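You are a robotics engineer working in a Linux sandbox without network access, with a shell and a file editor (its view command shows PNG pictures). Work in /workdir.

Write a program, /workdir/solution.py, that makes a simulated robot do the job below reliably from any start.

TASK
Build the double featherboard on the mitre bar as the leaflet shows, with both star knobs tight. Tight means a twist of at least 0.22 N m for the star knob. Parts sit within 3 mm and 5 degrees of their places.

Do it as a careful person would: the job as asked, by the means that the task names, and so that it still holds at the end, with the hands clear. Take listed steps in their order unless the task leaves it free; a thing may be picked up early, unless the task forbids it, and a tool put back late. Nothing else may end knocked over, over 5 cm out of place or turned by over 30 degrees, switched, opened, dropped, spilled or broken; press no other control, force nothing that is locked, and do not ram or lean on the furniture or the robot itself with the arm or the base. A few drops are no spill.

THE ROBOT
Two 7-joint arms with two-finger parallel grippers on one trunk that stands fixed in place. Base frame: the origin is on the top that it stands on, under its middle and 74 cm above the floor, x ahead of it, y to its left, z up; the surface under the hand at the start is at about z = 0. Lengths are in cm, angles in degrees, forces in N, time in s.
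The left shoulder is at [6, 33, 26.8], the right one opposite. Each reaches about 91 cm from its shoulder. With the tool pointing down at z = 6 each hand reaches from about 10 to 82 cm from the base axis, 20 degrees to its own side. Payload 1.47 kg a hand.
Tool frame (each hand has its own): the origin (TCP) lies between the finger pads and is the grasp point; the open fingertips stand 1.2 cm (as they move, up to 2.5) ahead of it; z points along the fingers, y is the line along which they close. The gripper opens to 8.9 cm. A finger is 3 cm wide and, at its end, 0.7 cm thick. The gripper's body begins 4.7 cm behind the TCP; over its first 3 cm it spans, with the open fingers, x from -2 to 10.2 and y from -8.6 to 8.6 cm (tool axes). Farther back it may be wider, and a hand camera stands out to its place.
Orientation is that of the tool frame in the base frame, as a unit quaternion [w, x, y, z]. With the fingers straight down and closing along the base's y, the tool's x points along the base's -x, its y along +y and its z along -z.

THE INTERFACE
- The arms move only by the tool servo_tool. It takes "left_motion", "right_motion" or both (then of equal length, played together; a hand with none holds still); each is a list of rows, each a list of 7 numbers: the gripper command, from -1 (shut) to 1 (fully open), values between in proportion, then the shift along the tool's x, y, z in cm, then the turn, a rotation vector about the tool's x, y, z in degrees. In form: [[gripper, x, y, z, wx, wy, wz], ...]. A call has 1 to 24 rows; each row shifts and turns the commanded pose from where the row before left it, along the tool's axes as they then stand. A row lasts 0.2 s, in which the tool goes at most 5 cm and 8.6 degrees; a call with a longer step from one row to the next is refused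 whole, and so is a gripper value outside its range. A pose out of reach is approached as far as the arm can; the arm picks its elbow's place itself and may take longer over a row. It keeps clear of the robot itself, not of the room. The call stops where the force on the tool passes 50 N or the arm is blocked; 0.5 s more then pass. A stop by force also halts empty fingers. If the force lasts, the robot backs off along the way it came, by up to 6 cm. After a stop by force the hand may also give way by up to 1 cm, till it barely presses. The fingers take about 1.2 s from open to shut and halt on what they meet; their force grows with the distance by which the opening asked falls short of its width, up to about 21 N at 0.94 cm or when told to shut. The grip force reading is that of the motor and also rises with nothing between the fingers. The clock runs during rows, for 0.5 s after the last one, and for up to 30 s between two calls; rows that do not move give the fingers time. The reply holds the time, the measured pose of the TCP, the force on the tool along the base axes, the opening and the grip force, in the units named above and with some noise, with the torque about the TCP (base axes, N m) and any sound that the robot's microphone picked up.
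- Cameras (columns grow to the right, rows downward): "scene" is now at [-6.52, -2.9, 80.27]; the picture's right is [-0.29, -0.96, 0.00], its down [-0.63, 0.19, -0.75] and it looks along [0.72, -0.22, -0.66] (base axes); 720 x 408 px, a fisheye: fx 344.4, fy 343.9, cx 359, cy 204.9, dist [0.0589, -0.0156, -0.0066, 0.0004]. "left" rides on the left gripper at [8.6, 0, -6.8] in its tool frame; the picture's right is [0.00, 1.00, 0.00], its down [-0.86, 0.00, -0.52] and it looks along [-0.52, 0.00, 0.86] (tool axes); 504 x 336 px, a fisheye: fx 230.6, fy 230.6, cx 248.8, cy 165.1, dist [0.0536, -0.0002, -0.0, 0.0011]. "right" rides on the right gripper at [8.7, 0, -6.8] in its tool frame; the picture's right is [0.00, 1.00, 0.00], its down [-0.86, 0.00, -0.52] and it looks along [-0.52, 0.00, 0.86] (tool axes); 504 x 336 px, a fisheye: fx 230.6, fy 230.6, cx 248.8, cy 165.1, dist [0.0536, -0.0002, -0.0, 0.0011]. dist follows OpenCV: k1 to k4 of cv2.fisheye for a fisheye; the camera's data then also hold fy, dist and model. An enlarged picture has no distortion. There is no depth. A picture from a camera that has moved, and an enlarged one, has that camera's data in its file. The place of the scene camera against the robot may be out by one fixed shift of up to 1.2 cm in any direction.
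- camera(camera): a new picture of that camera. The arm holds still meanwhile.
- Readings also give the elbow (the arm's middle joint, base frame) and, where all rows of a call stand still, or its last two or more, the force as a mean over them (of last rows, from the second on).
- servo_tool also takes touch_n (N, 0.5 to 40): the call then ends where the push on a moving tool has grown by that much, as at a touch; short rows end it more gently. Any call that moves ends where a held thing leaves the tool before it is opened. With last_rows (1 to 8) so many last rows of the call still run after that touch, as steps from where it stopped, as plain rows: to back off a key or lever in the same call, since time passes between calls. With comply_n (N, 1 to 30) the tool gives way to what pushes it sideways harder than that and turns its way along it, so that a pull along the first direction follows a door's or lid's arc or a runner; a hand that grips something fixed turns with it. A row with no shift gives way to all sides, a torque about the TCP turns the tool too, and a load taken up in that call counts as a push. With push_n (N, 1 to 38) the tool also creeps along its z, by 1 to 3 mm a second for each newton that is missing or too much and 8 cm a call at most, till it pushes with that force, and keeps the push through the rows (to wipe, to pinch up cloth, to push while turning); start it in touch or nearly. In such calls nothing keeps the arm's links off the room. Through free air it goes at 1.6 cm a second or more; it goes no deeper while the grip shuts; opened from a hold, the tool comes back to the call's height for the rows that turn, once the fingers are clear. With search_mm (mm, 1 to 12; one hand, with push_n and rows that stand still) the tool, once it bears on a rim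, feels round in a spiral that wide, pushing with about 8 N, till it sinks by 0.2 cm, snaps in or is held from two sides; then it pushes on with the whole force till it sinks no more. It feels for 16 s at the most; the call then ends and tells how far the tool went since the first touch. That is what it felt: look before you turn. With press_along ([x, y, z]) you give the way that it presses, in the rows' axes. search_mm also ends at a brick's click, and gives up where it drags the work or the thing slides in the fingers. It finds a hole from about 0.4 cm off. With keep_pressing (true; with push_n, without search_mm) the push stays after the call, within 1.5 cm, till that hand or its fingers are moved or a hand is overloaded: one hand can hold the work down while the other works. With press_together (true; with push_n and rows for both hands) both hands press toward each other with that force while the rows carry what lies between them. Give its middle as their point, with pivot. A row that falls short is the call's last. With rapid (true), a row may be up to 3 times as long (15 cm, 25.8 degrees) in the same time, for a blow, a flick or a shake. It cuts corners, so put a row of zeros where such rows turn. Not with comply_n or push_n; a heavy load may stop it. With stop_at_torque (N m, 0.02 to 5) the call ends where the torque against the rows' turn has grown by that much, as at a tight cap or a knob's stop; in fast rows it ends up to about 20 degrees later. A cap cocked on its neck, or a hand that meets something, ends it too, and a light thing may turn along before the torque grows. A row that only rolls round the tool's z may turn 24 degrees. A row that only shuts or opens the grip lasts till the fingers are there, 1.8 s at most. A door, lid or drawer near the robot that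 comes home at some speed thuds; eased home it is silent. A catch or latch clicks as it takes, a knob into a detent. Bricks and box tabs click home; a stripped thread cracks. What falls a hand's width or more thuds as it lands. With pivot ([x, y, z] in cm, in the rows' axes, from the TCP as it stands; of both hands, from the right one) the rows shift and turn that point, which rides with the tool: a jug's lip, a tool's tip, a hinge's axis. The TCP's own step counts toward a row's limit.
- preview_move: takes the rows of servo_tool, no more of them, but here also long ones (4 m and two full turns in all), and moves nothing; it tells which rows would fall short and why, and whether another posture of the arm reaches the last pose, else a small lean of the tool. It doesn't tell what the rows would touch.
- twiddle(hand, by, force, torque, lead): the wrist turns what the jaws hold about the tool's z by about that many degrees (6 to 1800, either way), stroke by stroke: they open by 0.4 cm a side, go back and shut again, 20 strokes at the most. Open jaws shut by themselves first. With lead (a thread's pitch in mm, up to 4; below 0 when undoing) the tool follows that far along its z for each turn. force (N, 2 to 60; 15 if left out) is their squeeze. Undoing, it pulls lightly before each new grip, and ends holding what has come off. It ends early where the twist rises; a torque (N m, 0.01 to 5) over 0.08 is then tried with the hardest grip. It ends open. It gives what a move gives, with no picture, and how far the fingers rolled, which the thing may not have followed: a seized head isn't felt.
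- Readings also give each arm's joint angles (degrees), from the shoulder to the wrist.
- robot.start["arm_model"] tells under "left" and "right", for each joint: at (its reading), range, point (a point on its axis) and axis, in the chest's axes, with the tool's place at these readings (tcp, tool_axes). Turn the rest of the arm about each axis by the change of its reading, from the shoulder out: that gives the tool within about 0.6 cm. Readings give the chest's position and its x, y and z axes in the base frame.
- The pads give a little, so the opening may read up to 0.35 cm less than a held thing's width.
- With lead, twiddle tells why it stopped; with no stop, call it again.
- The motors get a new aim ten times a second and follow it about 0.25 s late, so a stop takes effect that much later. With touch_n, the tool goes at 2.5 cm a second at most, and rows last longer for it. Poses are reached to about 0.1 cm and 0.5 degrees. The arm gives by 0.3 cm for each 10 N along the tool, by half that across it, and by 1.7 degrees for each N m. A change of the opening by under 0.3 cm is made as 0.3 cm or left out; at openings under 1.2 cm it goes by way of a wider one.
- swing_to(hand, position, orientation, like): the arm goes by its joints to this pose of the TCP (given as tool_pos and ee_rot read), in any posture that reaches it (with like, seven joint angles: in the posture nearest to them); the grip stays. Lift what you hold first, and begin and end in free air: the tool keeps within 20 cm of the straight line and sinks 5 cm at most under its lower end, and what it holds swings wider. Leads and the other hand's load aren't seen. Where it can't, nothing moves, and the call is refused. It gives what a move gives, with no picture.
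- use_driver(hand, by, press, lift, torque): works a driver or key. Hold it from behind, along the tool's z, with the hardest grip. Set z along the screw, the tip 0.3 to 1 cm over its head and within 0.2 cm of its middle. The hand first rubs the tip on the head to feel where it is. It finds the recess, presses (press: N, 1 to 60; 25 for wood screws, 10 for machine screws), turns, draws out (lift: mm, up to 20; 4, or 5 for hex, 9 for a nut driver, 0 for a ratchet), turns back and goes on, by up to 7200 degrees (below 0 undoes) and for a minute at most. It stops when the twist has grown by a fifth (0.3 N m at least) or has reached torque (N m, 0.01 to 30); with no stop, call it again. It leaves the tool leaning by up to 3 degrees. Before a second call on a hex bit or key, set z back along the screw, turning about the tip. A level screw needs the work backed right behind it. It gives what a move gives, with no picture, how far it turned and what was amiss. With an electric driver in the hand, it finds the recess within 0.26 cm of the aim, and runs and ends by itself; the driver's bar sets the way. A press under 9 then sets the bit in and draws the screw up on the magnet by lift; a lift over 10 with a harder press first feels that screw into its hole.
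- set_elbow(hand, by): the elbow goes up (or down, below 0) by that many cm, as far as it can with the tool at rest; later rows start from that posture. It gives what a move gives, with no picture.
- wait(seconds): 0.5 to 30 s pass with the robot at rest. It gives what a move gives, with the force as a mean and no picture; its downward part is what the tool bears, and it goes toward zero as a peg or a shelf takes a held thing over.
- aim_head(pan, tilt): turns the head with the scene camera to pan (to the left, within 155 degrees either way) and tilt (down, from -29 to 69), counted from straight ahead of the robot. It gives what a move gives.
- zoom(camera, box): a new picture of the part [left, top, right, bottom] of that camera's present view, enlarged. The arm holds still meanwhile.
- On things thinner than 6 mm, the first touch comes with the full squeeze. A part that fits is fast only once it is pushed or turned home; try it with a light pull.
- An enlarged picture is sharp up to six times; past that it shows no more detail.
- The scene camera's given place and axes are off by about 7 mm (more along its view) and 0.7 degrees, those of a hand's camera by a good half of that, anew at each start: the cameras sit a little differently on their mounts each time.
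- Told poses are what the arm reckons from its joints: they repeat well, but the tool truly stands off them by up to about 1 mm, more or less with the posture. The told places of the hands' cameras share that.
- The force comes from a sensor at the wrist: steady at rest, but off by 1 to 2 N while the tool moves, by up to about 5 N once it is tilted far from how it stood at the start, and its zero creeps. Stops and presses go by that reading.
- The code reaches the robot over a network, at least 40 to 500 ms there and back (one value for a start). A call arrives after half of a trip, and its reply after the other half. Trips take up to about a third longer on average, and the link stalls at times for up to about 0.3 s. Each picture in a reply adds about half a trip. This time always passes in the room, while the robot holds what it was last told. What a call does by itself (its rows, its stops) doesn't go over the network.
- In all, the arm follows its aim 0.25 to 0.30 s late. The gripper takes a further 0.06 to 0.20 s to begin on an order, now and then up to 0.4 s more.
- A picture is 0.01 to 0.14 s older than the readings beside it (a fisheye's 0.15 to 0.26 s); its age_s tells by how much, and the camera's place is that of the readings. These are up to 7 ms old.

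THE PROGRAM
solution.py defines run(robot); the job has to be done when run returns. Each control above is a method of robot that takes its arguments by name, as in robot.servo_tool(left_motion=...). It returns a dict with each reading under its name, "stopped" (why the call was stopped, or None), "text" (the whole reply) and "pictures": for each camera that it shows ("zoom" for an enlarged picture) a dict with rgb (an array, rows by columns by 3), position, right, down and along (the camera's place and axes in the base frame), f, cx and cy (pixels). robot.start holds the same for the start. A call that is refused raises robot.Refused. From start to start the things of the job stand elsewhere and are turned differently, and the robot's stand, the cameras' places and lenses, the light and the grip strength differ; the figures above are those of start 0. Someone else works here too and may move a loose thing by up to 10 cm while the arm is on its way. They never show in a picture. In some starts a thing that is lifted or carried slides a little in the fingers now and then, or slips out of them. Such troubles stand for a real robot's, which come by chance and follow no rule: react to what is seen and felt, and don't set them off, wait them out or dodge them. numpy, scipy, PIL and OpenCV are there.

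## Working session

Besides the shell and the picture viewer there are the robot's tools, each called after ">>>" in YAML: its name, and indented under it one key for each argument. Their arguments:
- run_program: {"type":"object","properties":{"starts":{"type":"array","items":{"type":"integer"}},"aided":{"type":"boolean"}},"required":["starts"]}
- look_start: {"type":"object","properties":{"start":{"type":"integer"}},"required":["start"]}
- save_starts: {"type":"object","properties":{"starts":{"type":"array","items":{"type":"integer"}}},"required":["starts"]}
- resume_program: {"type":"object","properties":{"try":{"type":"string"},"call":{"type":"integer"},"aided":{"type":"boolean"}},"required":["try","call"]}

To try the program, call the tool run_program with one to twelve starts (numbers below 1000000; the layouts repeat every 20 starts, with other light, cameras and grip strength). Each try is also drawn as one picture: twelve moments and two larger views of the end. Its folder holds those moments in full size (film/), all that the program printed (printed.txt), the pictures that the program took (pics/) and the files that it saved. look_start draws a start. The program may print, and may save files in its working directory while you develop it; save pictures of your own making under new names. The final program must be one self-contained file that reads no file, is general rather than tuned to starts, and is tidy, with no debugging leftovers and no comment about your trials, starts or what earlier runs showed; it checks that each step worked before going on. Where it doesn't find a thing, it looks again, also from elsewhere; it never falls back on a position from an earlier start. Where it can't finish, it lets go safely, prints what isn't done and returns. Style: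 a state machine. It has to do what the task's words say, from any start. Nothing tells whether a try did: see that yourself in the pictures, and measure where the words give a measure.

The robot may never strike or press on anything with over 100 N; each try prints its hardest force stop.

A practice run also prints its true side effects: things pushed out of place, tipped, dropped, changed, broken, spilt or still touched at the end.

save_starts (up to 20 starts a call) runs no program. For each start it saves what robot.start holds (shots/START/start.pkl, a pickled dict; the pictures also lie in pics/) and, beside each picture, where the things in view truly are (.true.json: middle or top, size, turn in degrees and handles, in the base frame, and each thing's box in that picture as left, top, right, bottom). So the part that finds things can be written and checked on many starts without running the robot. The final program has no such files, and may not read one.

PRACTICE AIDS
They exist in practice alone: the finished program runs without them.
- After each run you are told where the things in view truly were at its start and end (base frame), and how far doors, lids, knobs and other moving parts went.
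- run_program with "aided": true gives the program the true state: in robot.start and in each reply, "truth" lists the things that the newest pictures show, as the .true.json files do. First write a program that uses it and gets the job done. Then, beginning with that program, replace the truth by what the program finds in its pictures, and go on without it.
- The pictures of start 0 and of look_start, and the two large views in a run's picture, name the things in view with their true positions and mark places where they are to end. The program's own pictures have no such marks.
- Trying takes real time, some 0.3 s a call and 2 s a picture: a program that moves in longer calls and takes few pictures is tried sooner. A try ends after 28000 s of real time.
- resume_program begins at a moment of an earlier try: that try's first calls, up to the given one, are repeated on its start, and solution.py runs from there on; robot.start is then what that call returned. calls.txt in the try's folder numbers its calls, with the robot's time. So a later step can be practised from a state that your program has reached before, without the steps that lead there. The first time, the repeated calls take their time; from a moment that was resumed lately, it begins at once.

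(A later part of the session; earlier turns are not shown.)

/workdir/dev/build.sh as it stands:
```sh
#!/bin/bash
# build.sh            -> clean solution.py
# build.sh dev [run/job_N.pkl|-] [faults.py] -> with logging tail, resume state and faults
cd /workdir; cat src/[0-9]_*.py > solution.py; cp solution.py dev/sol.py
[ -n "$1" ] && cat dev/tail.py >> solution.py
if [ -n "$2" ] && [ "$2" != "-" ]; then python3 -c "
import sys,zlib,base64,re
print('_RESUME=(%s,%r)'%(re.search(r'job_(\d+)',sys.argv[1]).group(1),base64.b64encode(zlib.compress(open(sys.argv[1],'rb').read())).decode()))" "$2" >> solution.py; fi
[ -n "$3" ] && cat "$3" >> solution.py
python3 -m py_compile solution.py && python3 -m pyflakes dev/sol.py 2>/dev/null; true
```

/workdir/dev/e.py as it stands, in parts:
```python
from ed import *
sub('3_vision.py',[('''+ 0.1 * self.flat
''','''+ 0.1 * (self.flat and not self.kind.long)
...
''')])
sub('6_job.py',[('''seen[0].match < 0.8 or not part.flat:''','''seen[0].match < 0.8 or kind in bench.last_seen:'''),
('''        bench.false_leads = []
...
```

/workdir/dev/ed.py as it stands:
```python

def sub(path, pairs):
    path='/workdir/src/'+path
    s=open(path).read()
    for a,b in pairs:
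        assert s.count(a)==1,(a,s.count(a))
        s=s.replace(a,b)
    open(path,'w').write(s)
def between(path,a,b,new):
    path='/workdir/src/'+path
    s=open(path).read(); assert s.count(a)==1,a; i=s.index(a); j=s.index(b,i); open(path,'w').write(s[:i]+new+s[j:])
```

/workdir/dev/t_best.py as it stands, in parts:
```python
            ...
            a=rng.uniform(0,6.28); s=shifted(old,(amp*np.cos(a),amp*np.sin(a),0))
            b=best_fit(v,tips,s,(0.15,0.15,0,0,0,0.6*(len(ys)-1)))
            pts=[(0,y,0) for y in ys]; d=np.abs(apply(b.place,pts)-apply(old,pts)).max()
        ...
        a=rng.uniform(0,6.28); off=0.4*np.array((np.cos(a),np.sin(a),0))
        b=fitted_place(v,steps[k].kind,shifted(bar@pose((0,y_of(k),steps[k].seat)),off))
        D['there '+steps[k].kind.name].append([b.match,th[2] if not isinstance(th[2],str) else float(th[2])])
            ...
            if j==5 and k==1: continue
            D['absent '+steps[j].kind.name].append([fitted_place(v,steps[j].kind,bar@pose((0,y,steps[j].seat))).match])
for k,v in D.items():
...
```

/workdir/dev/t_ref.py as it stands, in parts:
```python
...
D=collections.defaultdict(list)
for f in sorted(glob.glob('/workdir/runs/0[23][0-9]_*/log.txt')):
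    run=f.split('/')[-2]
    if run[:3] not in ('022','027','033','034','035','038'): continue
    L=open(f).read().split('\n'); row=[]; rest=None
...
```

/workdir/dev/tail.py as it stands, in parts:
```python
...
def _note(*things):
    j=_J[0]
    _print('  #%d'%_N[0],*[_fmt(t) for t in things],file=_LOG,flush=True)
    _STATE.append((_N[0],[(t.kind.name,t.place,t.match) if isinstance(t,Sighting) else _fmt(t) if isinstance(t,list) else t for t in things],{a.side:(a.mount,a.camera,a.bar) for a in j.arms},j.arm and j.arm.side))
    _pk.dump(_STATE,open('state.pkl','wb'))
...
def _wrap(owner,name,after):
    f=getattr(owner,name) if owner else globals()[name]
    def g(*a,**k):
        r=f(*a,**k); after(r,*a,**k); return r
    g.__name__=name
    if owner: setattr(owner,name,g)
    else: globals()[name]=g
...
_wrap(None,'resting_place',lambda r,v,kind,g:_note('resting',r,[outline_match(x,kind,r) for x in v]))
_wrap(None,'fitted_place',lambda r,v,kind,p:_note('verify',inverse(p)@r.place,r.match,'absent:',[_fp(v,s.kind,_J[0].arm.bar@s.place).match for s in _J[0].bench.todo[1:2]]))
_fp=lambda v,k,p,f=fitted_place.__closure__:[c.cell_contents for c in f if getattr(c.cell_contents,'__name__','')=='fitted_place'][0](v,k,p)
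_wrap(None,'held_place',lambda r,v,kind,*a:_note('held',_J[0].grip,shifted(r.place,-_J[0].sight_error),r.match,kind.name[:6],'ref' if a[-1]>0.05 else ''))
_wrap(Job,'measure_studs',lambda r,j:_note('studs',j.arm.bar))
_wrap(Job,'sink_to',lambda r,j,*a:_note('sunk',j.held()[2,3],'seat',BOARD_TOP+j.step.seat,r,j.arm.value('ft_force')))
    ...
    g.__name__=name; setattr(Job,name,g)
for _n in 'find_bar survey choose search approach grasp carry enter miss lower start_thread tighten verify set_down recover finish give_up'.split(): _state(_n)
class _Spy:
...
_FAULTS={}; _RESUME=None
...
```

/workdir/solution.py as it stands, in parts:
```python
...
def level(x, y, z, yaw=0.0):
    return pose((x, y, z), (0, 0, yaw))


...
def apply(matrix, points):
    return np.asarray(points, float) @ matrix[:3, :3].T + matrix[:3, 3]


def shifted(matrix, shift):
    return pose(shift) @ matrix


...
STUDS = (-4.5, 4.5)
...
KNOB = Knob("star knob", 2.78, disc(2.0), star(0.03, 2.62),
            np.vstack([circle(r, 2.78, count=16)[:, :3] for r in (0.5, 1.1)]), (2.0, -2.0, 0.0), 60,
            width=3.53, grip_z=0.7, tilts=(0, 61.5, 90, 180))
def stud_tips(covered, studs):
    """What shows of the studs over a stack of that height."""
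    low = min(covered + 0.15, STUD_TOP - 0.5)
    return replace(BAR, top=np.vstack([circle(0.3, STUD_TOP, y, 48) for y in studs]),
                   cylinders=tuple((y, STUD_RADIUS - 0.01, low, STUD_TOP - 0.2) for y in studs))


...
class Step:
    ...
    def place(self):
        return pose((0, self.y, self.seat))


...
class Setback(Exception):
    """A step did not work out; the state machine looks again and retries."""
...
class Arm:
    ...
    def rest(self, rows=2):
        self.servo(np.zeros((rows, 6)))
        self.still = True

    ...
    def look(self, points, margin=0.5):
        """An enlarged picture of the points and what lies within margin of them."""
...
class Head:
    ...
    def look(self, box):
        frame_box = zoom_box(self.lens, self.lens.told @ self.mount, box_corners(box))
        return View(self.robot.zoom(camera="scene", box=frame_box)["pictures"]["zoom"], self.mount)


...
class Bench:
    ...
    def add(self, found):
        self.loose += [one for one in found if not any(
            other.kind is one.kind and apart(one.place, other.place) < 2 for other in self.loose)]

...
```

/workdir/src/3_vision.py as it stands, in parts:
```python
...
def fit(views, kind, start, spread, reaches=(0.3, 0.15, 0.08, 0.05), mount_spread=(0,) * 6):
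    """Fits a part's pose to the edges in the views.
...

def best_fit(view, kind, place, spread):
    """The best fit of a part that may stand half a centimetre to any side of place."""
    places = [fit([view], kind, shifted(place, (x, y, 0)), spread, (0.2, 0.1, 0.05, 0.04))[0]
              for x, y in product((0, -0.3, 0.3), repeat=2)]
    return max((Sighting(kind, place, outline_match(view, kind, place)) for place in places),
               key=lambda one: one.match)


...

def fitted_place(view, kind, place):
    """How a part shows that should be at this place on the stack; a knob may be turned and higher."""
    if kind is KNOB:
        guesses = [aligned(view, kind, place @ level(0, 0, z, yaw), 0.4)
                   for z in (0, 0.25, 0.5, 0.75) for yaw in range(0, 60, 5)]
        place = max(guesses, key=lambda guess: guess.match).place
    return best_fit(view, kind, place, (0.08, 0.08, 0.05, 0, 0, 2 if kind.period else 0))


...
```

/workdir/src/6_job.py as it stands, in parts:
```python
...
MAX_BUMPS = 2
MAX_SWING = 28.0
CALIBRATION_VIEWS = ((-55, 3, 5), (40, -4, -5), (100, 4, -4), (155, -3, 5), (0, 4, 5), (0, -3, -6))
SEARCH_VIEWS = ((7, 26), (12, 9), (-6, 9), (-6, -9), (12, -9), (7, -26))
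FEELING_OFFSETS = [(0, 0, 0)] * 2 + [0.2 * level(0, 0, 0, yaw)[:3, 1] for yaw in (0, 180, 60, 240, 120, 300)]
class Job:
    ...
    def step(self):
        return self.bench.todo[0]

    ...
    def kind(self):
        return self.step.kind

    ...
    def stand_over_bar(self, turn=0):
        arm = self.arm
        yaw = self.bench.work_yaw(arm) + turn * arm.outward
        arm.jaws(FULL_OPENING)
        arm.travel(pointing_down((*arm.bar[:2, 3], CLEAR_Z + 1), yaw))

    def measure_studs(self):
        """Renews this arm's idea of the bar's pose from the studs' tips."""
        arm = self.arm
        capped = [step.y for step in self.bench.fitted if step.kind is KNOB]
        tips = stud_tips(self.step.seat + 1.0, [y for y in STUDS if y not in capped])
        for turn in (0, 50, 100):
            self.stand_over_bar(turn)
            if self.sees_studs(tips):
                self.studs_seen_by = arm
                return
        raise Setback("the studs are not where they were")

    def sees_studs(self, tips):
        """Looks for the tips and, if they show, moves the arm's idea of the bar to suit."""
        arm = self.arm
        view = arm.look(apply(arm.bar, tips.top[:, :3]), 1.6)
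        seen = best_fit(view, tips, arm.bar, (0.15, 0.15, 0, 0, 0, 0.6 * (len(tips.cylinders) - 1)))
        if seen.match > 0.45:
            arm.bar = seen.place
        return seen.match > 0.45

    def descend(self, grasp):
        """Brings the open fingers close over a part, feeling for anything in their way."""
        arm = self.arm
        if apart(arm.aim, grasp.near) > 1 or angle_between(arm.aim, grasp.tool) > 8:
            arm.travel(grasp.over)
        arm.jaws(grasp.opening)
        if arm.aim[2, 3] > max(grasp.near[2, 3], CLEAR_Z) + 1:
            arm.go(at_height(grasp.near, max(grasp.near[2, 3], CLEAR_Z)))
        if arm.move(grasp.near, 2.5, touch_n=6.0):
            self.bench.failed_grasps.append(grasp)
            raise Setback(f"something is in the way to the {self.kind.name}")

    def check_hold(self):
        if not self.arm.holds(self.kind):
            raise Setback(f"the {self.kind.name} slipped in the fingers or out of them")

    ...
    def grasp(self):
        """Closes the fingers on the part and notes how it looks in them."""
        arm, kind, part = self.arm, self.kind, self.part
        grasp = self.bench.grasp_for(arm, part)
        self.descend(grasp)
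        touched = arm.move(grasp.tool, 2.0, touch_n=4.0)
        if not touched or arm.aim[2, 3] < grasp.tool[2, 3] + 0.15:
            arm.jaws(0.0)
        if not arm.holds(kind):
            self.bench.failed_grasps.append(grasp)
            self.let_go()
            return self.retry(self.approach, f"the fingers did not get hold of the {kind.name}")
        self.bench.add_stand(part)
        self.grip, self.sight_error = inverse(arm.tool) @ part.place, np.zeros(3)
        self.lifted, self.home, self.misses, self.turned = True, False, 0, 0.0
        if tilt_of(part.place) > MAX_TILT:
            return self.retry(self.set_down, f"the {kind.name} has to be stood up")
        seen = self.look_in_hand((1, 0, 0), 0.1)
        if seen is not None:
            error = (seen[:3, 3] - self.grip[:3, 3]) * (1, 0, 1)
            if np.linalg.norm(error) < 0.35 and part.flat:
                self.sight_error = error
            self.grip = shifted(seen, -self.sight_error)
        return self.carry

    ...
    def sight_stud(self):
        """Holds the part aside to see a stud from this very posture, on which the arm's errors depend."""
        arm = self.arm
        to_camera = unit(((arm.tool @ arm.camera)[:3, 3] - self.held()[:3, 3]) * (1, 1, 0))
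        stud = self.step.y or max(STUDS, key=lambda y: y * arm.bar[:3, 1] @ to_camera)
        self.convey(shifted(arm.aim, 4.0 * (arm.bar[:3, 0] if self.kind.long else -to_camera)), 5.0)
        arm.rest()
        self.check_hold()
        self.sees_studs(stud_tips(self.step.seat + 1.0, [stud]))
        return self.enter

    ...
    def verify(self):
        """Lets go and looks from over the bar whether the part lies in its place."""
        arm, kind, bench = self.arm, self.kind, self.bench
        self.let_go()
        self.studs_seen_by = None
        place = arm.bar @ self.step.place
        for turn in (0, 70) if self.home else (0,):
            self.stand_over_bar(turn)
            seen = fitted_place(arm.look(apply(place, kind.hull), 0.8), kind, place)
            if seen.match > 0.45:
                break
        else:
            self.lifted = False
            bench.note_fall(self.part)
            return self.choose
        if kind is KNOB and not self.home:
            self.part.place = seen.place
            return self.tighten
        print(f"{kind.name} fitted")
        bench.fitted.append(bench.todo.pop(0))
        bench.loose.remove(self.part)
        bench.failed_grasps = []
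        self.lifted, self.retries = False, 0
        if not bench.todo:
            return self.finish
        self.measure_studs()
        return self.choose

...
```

```bash
cd /workdir/dev && python3 - <<'E'
from ed import *
sub('3_vision.py',[('''def best_fit(view, kind, place, spread):
    """The best fit of a part that may stand half a centimetre to any side of place."""
    places = [fit([view], kind, shifted(place, (x, y, 0)), spread, (0.2, 0.1, 0.05, 0.04))[0]
              for x, y in product((0, -0.3, 0.3), repeat=2)]
''','''def best_fit(view, kind, place, spread, slack):
    """The best fit of a part that may stand off place by about slack, to any side."""
    places = [fit([view], kind, shifted(place, (x, y, 0)), spread, (0.15, 0.08, 0.05, 0.04))[0]
              for x, y in product(np.arange(-slack, slack + 0.1, 0.2), repeat=2)]
'''),
('def fitted_place(view, kind, place):','def fitted_place(view, kind, place, slack):'),
('level(0, 0, z, yaw), 0.4)','level(0, 0, z, yaw), max(slack, 0.25))'),
('''.place
    return best_fit(view, kind, place, (0.08, 0.08, 0.05, 0, 0, 2 if kind.period else 0))''',
'''.place
        slack = 0.0
    return best_fit(view, kind, place, (0.08, 0.08, 0.05, 0, 0, 2 if kind.period else 0), slack)''')])
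sub('6_job.py',[('''0.6 * (len(tips.cylinders) - 1)))''','''0.6 * (len(tips.cylinders) - 1)), ARM_ERROR)'''),
('''0.8), kind, place)''','''0.8), kind, place, ARM_ERROR * self.home)'''),
('''MAX_SWING = 28.0
''','''MAX_SWING = 28.0
ARM_ERROR = 0.4     # how far a hand may stand off its readings, from one posture to the next
''')])
E
cd /workdir && dev/build.sh && awk 'length>110' solution.py
cd dev && sed -i 's/0.6\*(len(ys)-1)))$/0.6*(len(ys)-1)),0.4)/; s/steps\[k\].seat)),off))/steps[k].seat)),off),0.4)/; s/steps\[j\].seat))).match/steps[j].seat)),0).match/' t_best.py && time python3 t_best.py
```

```text
        seen = best_fit(view, tips, arm.bar, (0.15, 0.15, 0, 0, 0, 0.6 * (len(tips.cylinders) - 1)), ARM_ERROR)
022_start108 286 7 0 d 0.04 m 0.64 old 0.59
022_start108 286 7 0.45 d 0.04 m 0.64 old 0.59
027_start110 287 7 0.45 d 0.04 m 0.64 old 0.61
027_start115 348 8 0 d 0.09 m 0.53 old 0.52
027_start115 348 8 0.45 d 0.09 m 0.53 old 0.52
027_start118 51 0 0 d 0.04 m 0.87 old 0.86
027_start118 51 0 0.45 d 0.04 m 0.87 old 0.86
027_start118 219 5 0.45 d 0.04 m 0.73 old 0.72
studs0.0 264 min [0.    0.474 0.475] mean [0.003 0.789 0.788] max [0.094 0.954 0.954]
studs0.5 264 min [0.    0.474 0.475] mean [0.002 0.789 0.788] max [0.095 0.954 0.954]
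there walnut comb 23 min [0.797 0.789] mean [0.826 0.824] max [0.844 0.844]
absent spacer 23 min [-0.169] mean [-0.041] max [0.084]
there spacer 46 min [0.606 0.604] mean [0.667 0.665] max [0.759 0.759]
absent maple comb 23 min [0.017] mean [0.047] max [0.073]
there maple comb 23 min [0.833 0.833] mean [0.867 0.864] max [0.888 0.879]
absent clamp strap 23 min [0.063] mean [0.114] max [0.168]
there clamp strap 22 min [0.778 0.779] mean [0.815 0.807] max [0.84  0.834]
absent thick washer 22 min [0.207] mean [0.27] max [0.332]
there thick washer 44 min [0.576 0.546] mean [0.745 0.738] max [0.92  0.919]
absent star knob 44 min [0.146] mean [0.232] max [0.312]
there star knob 36 min [0.615 0.756] mean [0.82  0.834] max [0.882 0.882]
real	3m47.640s
user	3m45.577s
sys	0m2.204s
```

```bash
cd /workdir/dev && python3 - <<'E'
from ed import *
between('6_job.py','    def measure_studs(self):','    def descend(','''    def measure_studs(self):
        """Renews this arm's idea of the bar's pose from the studs that have no knob yet."""
        capped = [step.y for step in self.bench.fitted if step.kind is KNOB]
        for turn in (0, 50, 100):
            self.stand_over_bar(turn)
            if self.sees_studs([y for y in STUDS if y not in capped]):
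                self.studs_seen_by = self.arm
                return
        raise Setback("the studs are not where they were")

    def sees_studs(self, studs):
        """Looks for these studs' tips and, if they show, moves the arm's idea of the bar to suit."""
        arm, tips = self.arm, stud_tips(self.step.seat + 1.0, studs)
        view = arm.look(apply(arm.bar, tips.top[:, :3]), 1.6)
        seen = best_fit(view, tips, arm.bar, (0.15, 0.15, 0, 0, 0, 0.6 if len(studs) > 1 else 0), ARM_ERROR)
        if seen.match > 0.45:
            arm.bar = seen.place
        return seen.match > 0.45

''')
sub('6_job.py',[('''        arm.rest()
        self.check_hold()
        self.sees_studs(stud_tips(self.step.seat + 1.0, [stud]))
''','''        self.sees_studs([stud])
''')])
s=open('tail.py').read()
s=s.replace("lambda r,v,kind,p:_note('verify'","lambda r,v,kind,p,sl:_note('verify'").replace("[0](v,k,p)","[0](v,k,p,0)")
s=s.replace("_wrap(Job,'measure_studs',lambda r,j:_note('studs',j.arm.bar))","_wrap(Job,'sees_studs',lambda r,j,st:_note('studs',j.arm.bar,r,st,_M[0]))\n_M=[0]\n_wrap(None,'best_fit',lambda r,*a:_M.__setitem__(0,r.match))")
s=s.replace("enter miss lower","enter miss sight_stud lower")
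open('tail.py','w').write(s)
E
cat flib.py; cat > faults.py <<'E'

_SEEN=set(); _K=[0]
def _bias(job):
    key=len(job.bench.fitted)
    if key in _SEEN: return
    _SEEN.add(key); a=np.radians(40+100*key)
    job.arm.bar=shifted(job.arm.bar,(0.42*np.cos(a),0.42*np.sin(a),0)); _note('BIAS',job.arm.bar)
_FAULTS['carry']=_bias
E
cp faults.py f.py; cd /workdir; dev/build.sh && awk 'length>110' solution.py; dev/build.sh dev
```

```text
def _stop_after(n):
    _FAULTS['choose']=lambda j: j.finish if len(j.bench.fitted)>=n else None
_PLAN={}   # fitted count -> list of faults, one per attempt
def _next(j,kinds):
    q=_PLAN.get(len(j.bench.fitted),[])
    return q.pop(0) if q and q[0][0] in kinds else None
def _carry(j):
    f=_next(j,('drop',))
    if f:
        _,xy,height,turn=f; arm=j.arm
        j.convey(shifted(arm.aim,1.5*UP),3.0); j.lift_to(max(height,6.3),8.0)
        h=j.held(); goal=apply(j.bench.bar,(*xy,0)) if xy else h[:3,3]
        t=nudged(arm.aim,np.r_[goal[:2]-h[:2,3],0,0,0,0])
        t=t@pose(turn=turn); t=shifted(t,(max(height,6.3)-j.kind.lowest(t@j.grip))*UP); j.convey(t,8.0)
        j.convey(shifted(t,(height-j.kind.lowest(t@j.grip))*UP),4.0)
        arm.jaws(arm.opening+1.0); arm.rest(3); arm.move(shifted(arm.aim,4*UP),6.0); arm.jaws(0.0); _note('FORCED DROP'); j.check_hold()
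_FAULTS['carry']=_carry
_BIAS=[None]
def _enter(j):
    if _BIAS[0] is not None: j.arm.bar=shifted(j.arm.bar,-_BIAS[0]); _BIAS[0]=None
    f=_next(j,('bias','fall'))
    if f:
        _BIAS[0]=np.r_[f[1],0.0]; j.arm.bar=shifted(j.arm.bar,_BIAS[0]); _note('FORCED',f)
        if f[0]=='fall':
            j.bring_over(STUD_TIP+1.0,3.0); j.arm.bar=shifted(j.arm.bar,-_BIAS[0]); _BIAS[0]=None
            j.arm.jaws(j.arm.opening+1.0); j.arm.rest(3); j.arm.move(shifted(j.arm.aim,4*UP),6.0); j.arm.jaws(0.0); j.check_hold()
_FAULTS['enter']=_enter
def _unbias(j):
    if _BIAS[0] is not None: j.arm.bar=shifted(j.arm.bar,-_BIAS[0]); _BIAS[0]=None
_FAULTS['verify']=_unbias; _FAULTS['tighten']=_unbias
```

>>> run_program:
  starts: [6317,118,5201]
  aided: true

```text
start 6317: the program ran to its end; ended at 953 s after 436 calls; force stops 0; side effects: none; picture: runs/039_start6317/film.png
truly, at the start (base frame, cm): walnut comb middle [41.7, 21.3, 2.8], turned -86.0 degrees; maple comb middle [41.7, -27.8, 2.8], turned -93.0 degrees; clamp strap middle [40.5, -3.0, 3.2], turned -90.0 degrees; spacer middle [31.5, 17.0, 3.1], turned -90.0 degrees; thick washer middle [25.0, 17.0, 3.3], turned -90.0 degrees; spacer middle [31.5, 23.0, 3.1], turned -90.0 degrees; thick washer middle [25.0, 23.0, 3.3], turned -90.0 degrees; star knob middle [29.5, -23.0, 3.4], turned -90.0 degrees; star knob middle [29.5, -30.5, 3.4], turned -90.0 degrees; mitre bar middle [28.5, -3.0, 6.1], turned -90.0 degrees; featherboard kit board middle [34.5, -3.0, 1.8], turned -90.0 degrees; featherboard leaflet middle [64.1, -9.7, 13.3], turned -90.0 degrees
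truly, at the end (base frame, cm): walnut comb middle [29.7, -3.8, 3.7], turned -89.0 degrees; maple comb middle [29.6, -3.9, 7.5], turned -89.0 degrees; clamp strap middle [28.4, -3.1, 8.7], turned -89.0 degrees; spacer middle [28.5, -7.6, 5.6], turned -90.0 degrees; thick washer middle [28.5, -7.5, 9.2], turned -86.0 degrees; spacer middle [28.4, 1.5, 5.6], turned -89.0 degrees; thick washer middle [28.4, 1.4, 9.2], turned -90.0 degrees; star knob middle [28.4, 1.4, 10.8], turned 104.0 degrees; star knob middle [28.5, -7.6, 10.8], turned 105.0 degrees; mitre bar middle [28.5, -3.1, 6.1], turned -89.0 degrees; featherboard kit board middle [34.5, -3.0, 1.8], turned -90.0 degrees; featherboard leaflet middle [64.1, -9.7, 13.3], turned -90.0 degrees
the maple comb slipped in the fingers or out of them
the featherboard is built
max left elbow y 33.3

start 118: the program ran to its end; ended at 815 s after 376 calls; force stops 0; side effects: none; picture: runs/039_start118/film.png
truly, at the start (base frame, cm): walnut comb middle [41.8, 21.3, 2.8], turned -86.0 degrees; maple comb middle [41.7, -27.9, 2.8], turned -93.0 degrees; clamp strap middle [40.5, -3.0, 3.2], turned -90.0 degrees; spacer middle [31.5, 17.0, 3.1], turned -90.0 degrees; thick washer middle [25.0, 17.0, 3.3], turned -90.0 degrees; spacer middle [31.5, 23.0, 3.1], turned -90.0 degrees; thick washer middle [25.0, 23.0, 3.3], turned -90.0 degrees; star knob middle [29.5, -23.0, 3.4], turned -90.0 degrees; star knob middle [29.5, -30.5, 3.4], turned -90.0 degrees; featherboard leaflet middle [63.2, -5.0, 13.3], turned -92.0 degrees; featherboard kit board middle [34.5, -3.0, 1.8], turned -90.0 degrees; mitre bar middle [28.5, -3.0, 6.1], turned -90.0 degrees
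truly, at the end (base frame, cm): walnut comb middle [29.7, -3.9, 3.7], turned -89.0 degrees; maple comb middle [29.7, -3.8, 7.5], turned -89.0 degrees; clamp strap middle [28.5, -3.1, 8.7], turned -89.0 degrees; spacer middle [28.6, -7.5, 5.6], turned -89.0 degrees; thick washer middle [28.6, -7.6, 9.2], turned -89.0 degrees; spacer middle [28.4, 1.4, 5.6], turned -89.0 degrees; thick washer middle [28.4, 1.5, 9.2], turned -90.0 degrees; star knob middle [28.4, 1.4, 10.8], turned 105.0 degrees; star knob middle [28.6, -7.6, 10.8], turned 103.0 degrees; mitre bar middle [28.5, -3.1, 6.1], turned -89.0 degrees; featherboard kit board middle [34.5, -3.0, 1.8], turned -90.0 degrees; featherboard leaflet middle [63.2, -5.0, 13.3], turned -92.0 degrees
the featherboard is built
max left elbow y 33.09

start 5201: the program ran to its end; ended at 907 s after 374 calls; force stops 0; side effects: none; picture: runs/039_start5201/film.png
truly, at the start (base frame, cm): walnut comb middle [41.7, 21.3, 2.8], turned -86.0 degrees; maple comb middle [41.7, -27.8, 2.8], turned -93.0 degrees; clamp strap middle [40.5, -3.0, 3.2], turned -90.0 degrees; spacer middle [31.5, 17.0, 3.1], turned -90.0 degrees; thick washer middle [25.0, 17.0, 3.3], turned -90.0 degrees; spacer middle [31.5, 23.0, 3.1], turned -90.0 degrees; thick washer middle [25.0, 23.0, 3.3], turned -90.0 degrees; star knob middle [29.5, -23.0, 3.4], turned -90.0 degrees; star knob middle [29.5, -30.5, 3.4], turned -90.0 degrees; mitre bar middle [28.5, -3.0, 6.1], turned -90.0 degrees; featherboard kit board middle [34.5, -3.0, 1.8], turned -90.0 degrees; featherboard leaflet middle [64.1, 7.0, 13.3], turned -91.0 degrees
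truly, at the end (base frame, cm): walnut comb middle [29.7, -3.8, 3.7], turned -89.0 degrees; maple comb middle [29.6, -3.9, 7.5], turned -89.0 degrees; clamp strap middle [28.5, -3.1, 8.7], turned -89.0 degrees; spacer middle [28.6, -7.6, 5.6], turned -89.0 degrees; thick washer middle [28.6, -7.6, 9.2], turned -88.0 degrees; spacer middle [28.5, 1.4, 5.6], turned -89.0 degrees; thick washer middle [28.4, 1.4, 9.2], turned -89.0 degrees; star knob middle [28.4, 1.4, 10.8], turned 107.0 degrees; star knob middle [28.6, -7.6, 10.8], turned 105.0 degrees; mitre bar middle [28.5, -3.1, 6.1], turned -89.0 degrees; featherboard kit board middle [34.5, -3.0, 1.8], turned -90.0 degrees; featherboard leaflet middle [64.1, 7.0, 13.3], turned -91.0 degrees
the featherboard is built
max left elbow y 33.2
```

```bash
cd /workdir; sed -i "s/'034','035','038')/'039','040','041','042')/; s/('022','027','033',/(/; s/0\[23\]\[0-9\]_/0[234][0-9]_/" dev/t_ref.py; python3 dev/t_ref.py; grep -h calibrated runs/039*/log.txt | awk '!s[$0]++'; sed -n '/spacer fitted/,$p' runs/039_start6317/log.txt | grep -E 'studs|held|sunk|fitted|slipped|sight|verify <|loose' | cut -c1-170 | sed -n '8,80p'
```

```text
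039 118 wa-0.01+0.04 n0.9 | sp+0.01+0.03 n0.8 | sp+0.00+0.03 n0.9 | ma-0.06+0.05 n1.0 | cl-0.01-0.01 n1.0 | th-0.01+0.07 n0.9 | th-0.01+0.04 n0.9 | st-0.01-0.07 n0.9 | st+0.00-0.09 n0.9
039 5201 wa-0.02+0.05 n1.0 | sp+0.03+0.01 n0.9 | sp+0.04+0.02 n0.9 | ma-0.03+0.07 n1.0 | cl-0.02-0.02 n1.0 | th-0.01+0.05 n0.9 | th+0.01+0.04 n0.9 | st+0.02-0.07 n0.9 | st+0.04-0.08 n0.9
039 6317 wa-0.03+0.04 n0.9 | sp+0.00+0.03 n0.9 | sp-0.03+0.00 n0.9 | ma+0.10+0.04 n1.0 | ma+0.08+0.02 n1.0 M3 | cl-0.20+0.03 n0.9 M1 | th-0.05+0.04 n0.9 | th-0.07+0.04 n0.9 | st-0.01+0.01 n0.9 | st+0.00-0.01 n0.9
walnut 3 [-0.02  0.04] [0.01 0.  ] missed 0
spacer 6 [0.01 0.02] [0.02 0.01] missed 0
maple 4 [0.02 0.05] [0.07 0.02] missed 1
clamp 3 [-0.08  0.  ] [0.09 0.02] missed 1
thick 6 [-0.02  0.05] [0.03 0.01] missed 0
star 6 [ 0.01 -0.05] [0.02 0.04] missed 0
  #22 calibrated <28.55 -3.00 2.00|0.0 0.0 0.1> <-0.47 -0.16 0.11|-0.2 0.2 -0.3>
  #41 calibrated <28.48 -3.00 2.00|0.0 0.0 -0.0> <-0.00 0.17 0.08|-0.4 0.4 0.2>
  #22 calibrated <28.51 -2.97 2.00|0.0 0.0 0.2> <0.08 0.13 -0.12|-0.1 0.2 -0.1>
  #41 calibrated <28.51 -3.01 2.00|0.0 0.0 -0.0> <-0.18 0.26 -0.50|-0.1 -0.2 0.1>
  #22 calibrated <28.54 -2.98 2.00|0.0 0.0 0.1> <0.13 0.09 1.00|-0.2 -0.1 0.1>
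  #41 calibrated <28.79 -3.21 2.00|0.0 0.0 0.8> <0.12 -0.09 0.14|-0.4 -0.1 -0.5>
  #140 sunk 4.54 seat 4.53 True [-0.50 -0.40 0.60]
  #147 verify <0.08 0.10 -0.02|0.0 0.0 0.0> 0.64 absent: [0.07]
#147 spacer fitted
  #148 studs <28.56 -2.93 2.00|0.0 0.0 0.1> True [-4.50 4.50] 0.86
  #154 studs <28.76 -3.14 2.00|0.0 0.0 1.0> True [-4.50 4.50] 0.88
  #158 loose  [maple <40.57 -27.42 1.99|0.0 0.0 -2.4> m0.98 t1.55]
  #167 held <-0.04 -1.22 2.30|-0.3 -0.1 90.1> <0.06 -1.18 2.34|-0.2 -0.8 90.6> 0.96 maple  ref
#169 the maple comb slipped in the fingers or out of them
  #180 verify <-0.02 -0.01 0.00|0.0 0.0 -0.3> 0.29 absent: [0.18]
  #181 studs <28.76 -3.17 2.00|0.0 0.0 1.0> True [-4.50 4.50] 0.84
  #185 loose  [maple <40.65 -27.41 1.98|0.0 0.0 -2.0> m0.98 t1.54]
  #185 loose {'fallen': True} [maple <40.65 -27.41 1.98|0.0 0.0 -2.0> m0.98 t1.54]
  #194 held <-0.00 -1.24 2.33|0.1 0.0 89.9> <0.08 -1.18 2.35|0.1 -0.5 90.4> 0.96 maple  ref
  #201 held <-0.00 -1.18 2.33|0.1 -0.5 90.4> <-0.01 -1.17 2.35|0.1 -0.8 90.5> 0.92 maple  
  #203 sunk 10.05 seat 6.73 True [0.10 -0.10 0.40]
#204 > sight_stud 
  #207 studs <28.86 -3.18 2.00|0.0 0.0 1.0> True [4.50] 0.84
  #208 held <-0.01 -1.17 2.35|0.1 -0.8 90.5> <-0.01 -1.17 2.35|-0.0 -0.9 90.5> 0.93 maple  
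  #210 sunk 9.97 seat 6.73 True [-0.10 -0.90 0.50]
  #213 held <-0.01 -1.17 2.35|-0.0 -0.9 90.5> <-0.01 -1.17 2.36|0.1 -1.0 90.5> 0.93 maple  
  #215 sunk 10.04 seat 6.73 True [0.10 0.10 0.10]
  #218 held <-0.01 -1.17 2.36|0.1 -1.0 90.5> <-0.01 -1.17 2.36|-0.0 -1.1 90.5> 0.92 maple  
  #220 sunk 9.43 seat 6.73 False [-0.20 -0.30 -1.00]
  #221 sunk 7.13 seat 6.73 False [0.00 -0.10 -0.70]
  #222 sunk 6.58 seat 6.73 True [-0.30 0.20 0.40]
  #229 verify <0.02 -0.12 -0.07|0.0 0.0 -0.2> 0.86 absent: [0.11]
#229 maple comb fitted
  #230 studs <28.80 -3.16 2.00|0.0 0.0 0.9> True [-4.50 4.50] 0.79
  #234 loose  [clamp <40.31 -3.13 2.10|0.0 0.0 0.7> m0.96 t1.01]
  #244 held <0.05 0.03 2.09|-0.3 0.1 90.1> <-0.15 0.02 2.12|-0.1 0.5 90.7> 0.93 clamp  ref
  #249 held <0.05 0.02 2.09|-0.1 0.5 90.7> <0.04 0.02 2.08|-0.1 0.6 90.7> 0.83 clamp  
  #251 sunk 9.83 seat 8.33 True [0.30 -0.50 0.60]
#252 > sight_stud 
  #255 studs <28.66 -3.04 2.00|0.0 0.0 0.9> True [4.50] 0.95
  #256 held <0.04 0.02 2.08|-0.1 0.6 90.7> <0.04 0.00 2.10|-0.3 0.6 90.5> 0.83 clamp  
  #258 sunk 9.35 seat 8.33 False [-0.10 -0.40 -0.60]
  #259 sunk 9.15 seat 8.33 False [-0.40 -0.40 -0.30]
  #260 sunk 8.49 seat 8.33 True [-0.30 -0.20 0.10]
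  #265 verify <-0.13 -0.21 0.01|0.0 0.0 -0.2> 0.74 absent: [0.35]
#265 clamp strap fitted
  #266 studs <28.66 -3.04 2.00|0.0 0.0 0.9> False [-4.50 4.50] 0.44
  #271 studs <28.82 -3.14 2.00|0.0 0.0 0.7> True [-4.50 4.50] 0.83
  #277 studs <28.59 -2.95 2.00|0.0 0.0 0.2> True [-4.50 4.50] 0.85
  #281 loose  [thick <25.05 17.43 2.07|0.0 0.0 0.0> m0.95 t1.34]
  #290 held <0.04 -0.03 2.04|0.1 -0.0 -90.9> <-0.01 -0.01 2.08|0.4 0.4 -90.9> 0.87 thick  ref
  #297 held <0.04 -0.01 2.04|0.4 0.4 -90.9> <0.04 -0.01 2.04|0.3 0.6 -90.9> 0.81 thick  
  #299 sunk 9.39 seat 9.13 False [0.40 0.20 1.70]
  #300 sunk 9.38 seat 9.13 True [0.00 -0.20 0.70]
  #307 verify <0.01 0.03 -0.07|0.0 0.0 -0.0> 0.81 absent: [0.00]
#307 thick washer fitted
  #308 studs <28.57 -2.93 2.00|0.0 0.0 0.2> True [-4.50 4.50] 0.84
  #312 loose  [thick <25.00 23.02 3.09|0.0 0.0 0.0> m0.93 t1.14]
  #321 held <-0.87 -0.03 2.07|-0.1 0.1 -90.8> <-0.94 -0.00 2.11|0.2 0.6 -90.8> 0.90 thick  ref
  #328 held <-0.87 -0.00 2.07|0.2 0.6 -90.8> <-0.88 -0.00 2.07|0.2 0.6 -90.8> 0.88 thick  
  #330 sunk 9.40 seat 9.13 False [-0.10 -0.20 -0.30]
  #331 sunk 9.37 seat 9.13 True [-0.30 -0.30 0.20]
  #338 verify <-0.01 0.08 -0.03|0.0 0.0 -0.0> 0.64 absent: [0.00]
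#338 thick washer fitted
  #339 studs <28.57 -2.95 2.00|0.0 0.0 0.2> True [-4.50 4.50] 0.80
  #345 studs <28.79 -3.14 2.00|0.0 0.0 1.0> True [-4.50 4.50] 0.67
  #349 loose  [star k<29.70 -23.42 1.89|0.0 0.0 0.5> m0.95 t1.07]
  #358 held <-0.03 -0.00 3.11|0.0 0.4 89.9> <-0.04 0.01 3.12|0.0 0.0 89.4> 0.81 star k ref
  #365 held <-0.03 0.01 3.11|0.0 0.0 89.4> <-0.04 0.01 3.11|-0.3 0.0 89.2> 0.82 star k 
  #367 sunk 9.91 seat 9.43 True [-0.30 -1.00 0.70]
  #390 verify <-0.14 -0.13 -0.08|0.0 0.0 13.9> 0.81 absent: [0.00]
#390 star knob fitted
  #391 studs <28.74 -3.19 2.00|0.0 0.0 1.0> True [-4.50] 0.56
  #395 loose  [star k<29.65 -30.83 1.89|0.0 0.0 0.6> m0.91 t0.94]
  #404 held <-0.03 -0.02 3.10|0.0 0.1 90.2> <-0.03 0.01 3.09|-0.5 0.0 90.2> 0.82 star k ref
  #411 held <-0.03 0.01 3.10|-0.5 0.0 90.2> <-0.05 0.02 3.10|-1.0 -0.3 90.0> 0.82 star k 
  #413 sunk 10.05 seat 9.43 True [-0.30 -0.40 0.70]
  #434 verify <-0.01 -0.07 0.02|0.0 0.0 14.1> 0.83 absent: []
#434 star knob fitted
```

View /workdir/runs/039_start6317/film.png

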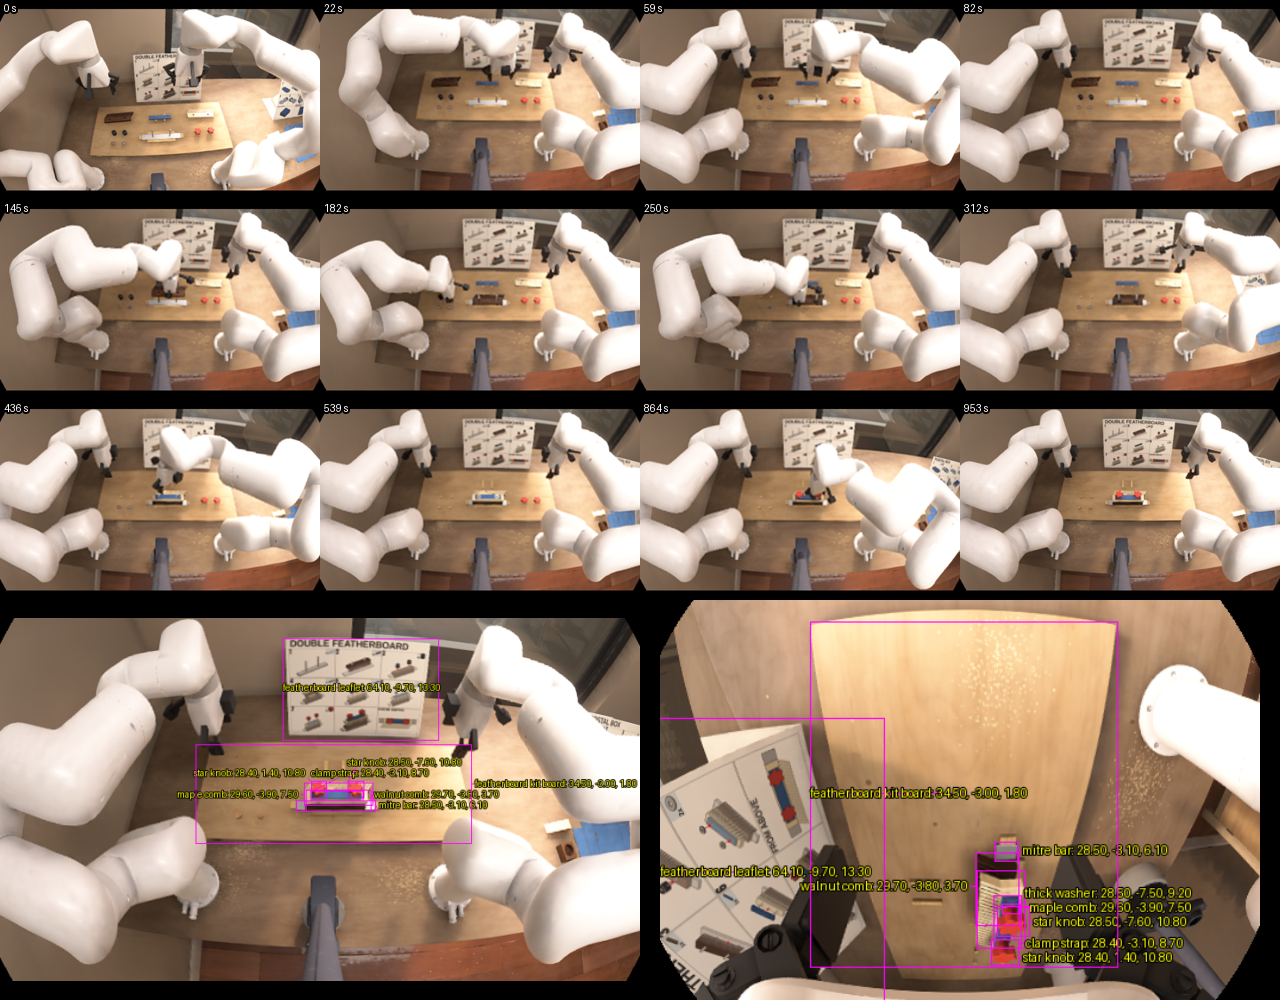

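```bash
cd /workdir/dev && python3 - <<'E'
from ed import *
sub('6_job.py',[('''            error = (seen[:3, 3] - self.grip[:3, 3]) * (1, 0, 1)
            if np.linalg.norm(error) < 0.35 and part.flat:
                self.sight_error = error
''','''            self.sight_error = np.clip(seen[:3, 3] - self.grip[:3, 3], -0.06, 0.06) * (1, 0, 1)
''')])
E
cat >> faults.py <<'E'
_DOWN={0,2,3,4,6,8}
def _down(job):
    key=len(job.bench.fitted)
    if key in _DOWN and job.misses and abs(job.bench.bar[1,3]+3)<1:
        _DOWN.discard(key); raise Setback('FORCED set-down')
_FAULTS['enter']=_down
E
cp faults.py f.py; cd /workdir; dev/build.sh dev - dev/f.py
```

```text
(no output)
```

>>> run_program:
  starts: [5203,5214,6317,109]
  aided: true

```text
start 5203: the program ran to its end; ended at 974 s after 471 calls; force stops 0; side effects: none; picture: runs/040_start5203/film.png
truly, at the start (base frame, cm): walnut comb middle [41.8, 31.3, 2.8], turned -86.0 degrees; maple comb middle [41.7, -17.9, 2.8], turned -93.0 degrees; clamp strap middle [40.5, 7.0, 3.2], turned -90.0 degrees; spacer middle [31.5, 27.0, 3.1], turned -90.0 degrees; thick washer middle [25.0, 27.0, 3.3], turned -90.0 degrees; spacer middle [31.5, 33.0, 3.1], turned -90.0 degrees; thick washer middle [25.0, 33.0, 3.3], turned -90.0 degrees; star knob middle [29.5, -13.0, 3.4], turned -90.0 degrees; star knob middle [29.5, -20.5, 3.4], turned -90.0 degrees; featherboard leaflet middle [62.8, 8.5, 13.3], turned -90.0 degrees; featherboard kit board middle [34.5, 7.0, 1.8], turned -90.0 degrees; mitre bar middle [28.5, 7.0, 6.1], turned -90.0 degrees
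truly, at the end (base frame, cm): walnut comb middle [29.7, 6.1, 3.7], turned -89.0 degrees; maple comb middle [29.6, 6.1, 7.5], turned -89.0 degrees; clamp strap middle [28.4, 6.9, 8.7], turned -89.0 degrees; spacer middle [28.5, 2.4, 5.6], turned -89.0 degrees; thick washer middle [28.6, 2.4, 9.2], turned -66.0 degrees; spacer middle [28.4, 11.4, 5.6], turned -89.0 degrees; thick washer middle [28.4, 11.4, 9.2], turned -66.0 degrees; star knob middle [28.4, 11.4, 10.8], turned 106.0 degrees; star knob middle [28.6, 2.4, 10.8], turned 103.0 degrees; mitre bar middle [28.5, 6.9, 6.1], turned -89.0 degrees; featherboard kit board middle [34.5, 7.0, 1.8], turned -90.0 degrees; featherboard leaflet middle [62.8, 8.5, 13.3], turned -90.0 degrees
the featherboard is built
max left elbow y 33.31

start 5214: the program ran to its end; ended at 1018 s after 465 calls; force stops 0; side effects: none; picture: runs/040_start5214/film.png
truly, at the start (base frame, cm): walnut comb middle [41.7, 11.3, 2.8], turned -86.0 degrees; maple comb middle [41.7, -37.8, 2.8], turned -93.0 degrees; clamp strap middle [40.5, -13.0, 3.2], turned -90.0 degrees; spacer middle [31.5, 7.0, 3.1], turned -90.0 degrees; thick washer middle [25.0, 7.0, 3.3], turned -90.0 degrees; spacer middle [31.5, 13.0, 3.1], turned -90.0 degrees; thick washer middle [25.0, 13.0, 3.3], turned -90.0 degrees; star knob middle [29.5, -33.0, 3.4], turned -90.0 degrees; star knob middle [29.5, -40.5, 3.4], turned -90.0 degrees; mitre bar middle [28.5, -13.0, 6.1], turned -90.0 degrees; featherboard kit board middle [34.5, -13.0, 1.8], turned -90.0 degrees; featherboard leaflet middle [63.4, -14.9, 13.3], turned -92.0 degrees
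truly, at the end (base frame, cm): walnut comb middle [29.6, -13.8, 3.7], turned -89.0 degrees; maple comb middle [29.6, -13.9, 7.5], turned -89.0 degrees; clamp strap middle [28.4, -13.1, 8.7], turned -89.0 degrees; spacer middle [28.5, -17.6, 5.6], turned -90.0 degrees; thick washer middle [28.5, -17.6, 9.2], turned -92.0 degrees; spacer middle [28.4, -8.6, 5.6], turned -89.0 degrees; thick washer middle [28.4, -8.6, 9.2], turned -90.0 degrees; star knob middle [28.4, -8.6, 10.8], turned 105.0 degrees; star knob middle [28.5, -17.6, 10.8], turned 102.0 degrees; mitre bar middle [28.5, -13.1, 6.1], turned -89.0 degrees; featherboard kit board middle [34.5, -13.0, 1.8], turned -90.0 degrees; featherboard leaflet middle [63.4, -14.9, 13.3], turned -92.0 degrees
the featherboard is built
max left elbow y 31.61

start 6317: the program ran to its end; ended at 1022 s after 639 calls; force stops 0; side effects: none; picture: runs/040_start6317/film.png
truly, at the start (base frame, cm): walnut comb middle [41.7, 21.3, 2.8], turned -86.0 degrees; maple comb middle [41.7, -27.8, 2.8], turned -93.0 degrees; clamp strap middle [40.5, -3.0, 3.2], turned -90.0 degrees; spacer middle [31.5, 17.0, 3.1], turned -90.0 degrees; thick washer middle [25.0, 17.0, 3.3], turned -90.0 degrees; spacer middle [31.5, 23.0, 3.1], turned -90.0 degrees; thick washer middle [25.0, 23.0, 3.3], turned -90.0 degrees; star knob middle [29.5, -23.0, 3.4], turned -90.0 degrees; star knob middle [29.5, -30.5, 3.4], turned -90.0 degrees; mitre bar middle [28.5, -3.0, 6.1], turned -90.0 degrees; featherboard kit board middle [34.5, -3.0, 1.8], turned -90.0 degrees; featherboard leaflet middle [64.1, -9.7, 13.3], turned -90.0 degrees
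truly, at the end (base frame, cm): walnut comb middle [29.7, -3.7, 3.7], turned -90.0 degrees; maple comb middle [29.7, -3.7, 7.5], turned -90.0 degrees; clamp strap middle [28.6, -2.5, 10.6], turned -90.0 degrees; spacer middle [28.5, -7.3, 5.6], turned -90.0 degrees; thick washer middle [25.0, 17.0, 3.3], turned -90.0 degrees; spacer middle [28.6, 1.6, 5.6], turned -27.0 degrees; thick washer middle [25.0, 23.0, 3.3], turned -90.0 degrees; star knob middle [29.5, -23.0, 3.4], turned -90.0 degrees; star knob middle [29.5, -30.5, 3.4], turned -90.0 degrees; mitre bar middle [28.5, -2.9, 6.1], turned -90.0 degrees; featherboard kit board middle [34.5, -3.0, 1.8], turned -90.0 degrees; featherboard leaflet middle [64.1, -9.7, 13.3], turned -90.0 degrees
FORCED set-down
FORCED set-down
FORCED set-down
FORCED set-down
the clamp strap sticks on the studs
the clamp strap sticks on the studs
the studs are not where they were
the studs are not where they were
the studs are not where they were
the studs are not where they were
the studs are not where they were
the studs are not where they were
the studs are not where they were
the studs are not where they were
the studs are not where they were
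the studs are not where they were
the studs are not where they were
the studs are not where they were
not done: clamp strap, thick washer, thick washer, star knob, star knob
max left elbow y 33.3

start 109: the program ran to its end; ended at 1234 s after 648 calls; force stops 0; side effects: none; picture: runs/040_start109/film.png
truly, at the start (base frame, cm): walnut comb middle [41.7, 21.3, 2.8], turned -86.0 degrees; maple comb middle [41.7, -27.8, 2.8], turned -93.0 degrees; clamp strap middle [40.5, -3.0, 3.2], turned -90.0 degrees; spacer middle [31.5, 17.0, 3.1], turned -90.0 degrees; thick washer middle [25.0, 17.0, 3.3], turned -90.0 degrees; spacer middle [31.5, 23.0, 3.1], turned -90.0 degrees; thick washer middle [25.0, 23.0, 3.3], turned -90.0 degrees; star knob middle [29.5, -23.0, 3.4], turned -90.0 degrees; star knob middle [29.5, -30.5, 3.4], turned -90.0 degrees; featherboard leaflet middle [63.6, -2.5, 13.3], turned -89.0 degrees; featherboard kit board middle [34.5, -3.0, 1.8], turned -90.0 degrees; mitre bar middle [28.5, -3.0, 6.1], turned -90.0 degrees
truly, at the end (base frame, cm): walnut comb middle [29.8, -3.8, 3.7], turned -89.0 degrees; maple comb middle [29.7, -3.9, 7.5], turned -89.0 degrees; clamp strap middle [28.5, -3.1, 8.7], turned -89.0 degrees; spacer middle [28.5, -7.5, 5.6], turned -89.0 degrees; thick washer middle [28.6, -7.6, 9.2], turned -88.0 degrees; spacer middle [28.5, 1.5, 5.6], turned -29.0 degrees; thick washer middle [28.4, 1.4, 9.2], turned -89.0 degrees; star knob middle [28.4, 1.4, 10.8], turned 106.0 degrees; star knob middle [28.6, -7.6, 10.8], turned 104.0 degrees; mitre bar middle [28.5, -3.1, 6.1], turned -89.0 degrees; featherboard kit board middle [34.5, -3.0, 1.8], turned -90.0 degrees; featherboard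 leaflet middle [63.6, -2.5, 13.3], turned -89.0 degrees
FORCED set-down
FORCED set-down
FORCED set-down
the maple comb does not lie as it seemed
the maple comb has moved
FORCED set-down
FORCED set-down
FORCED set-down
the featherboard is built
max left elbow y 33.11
```

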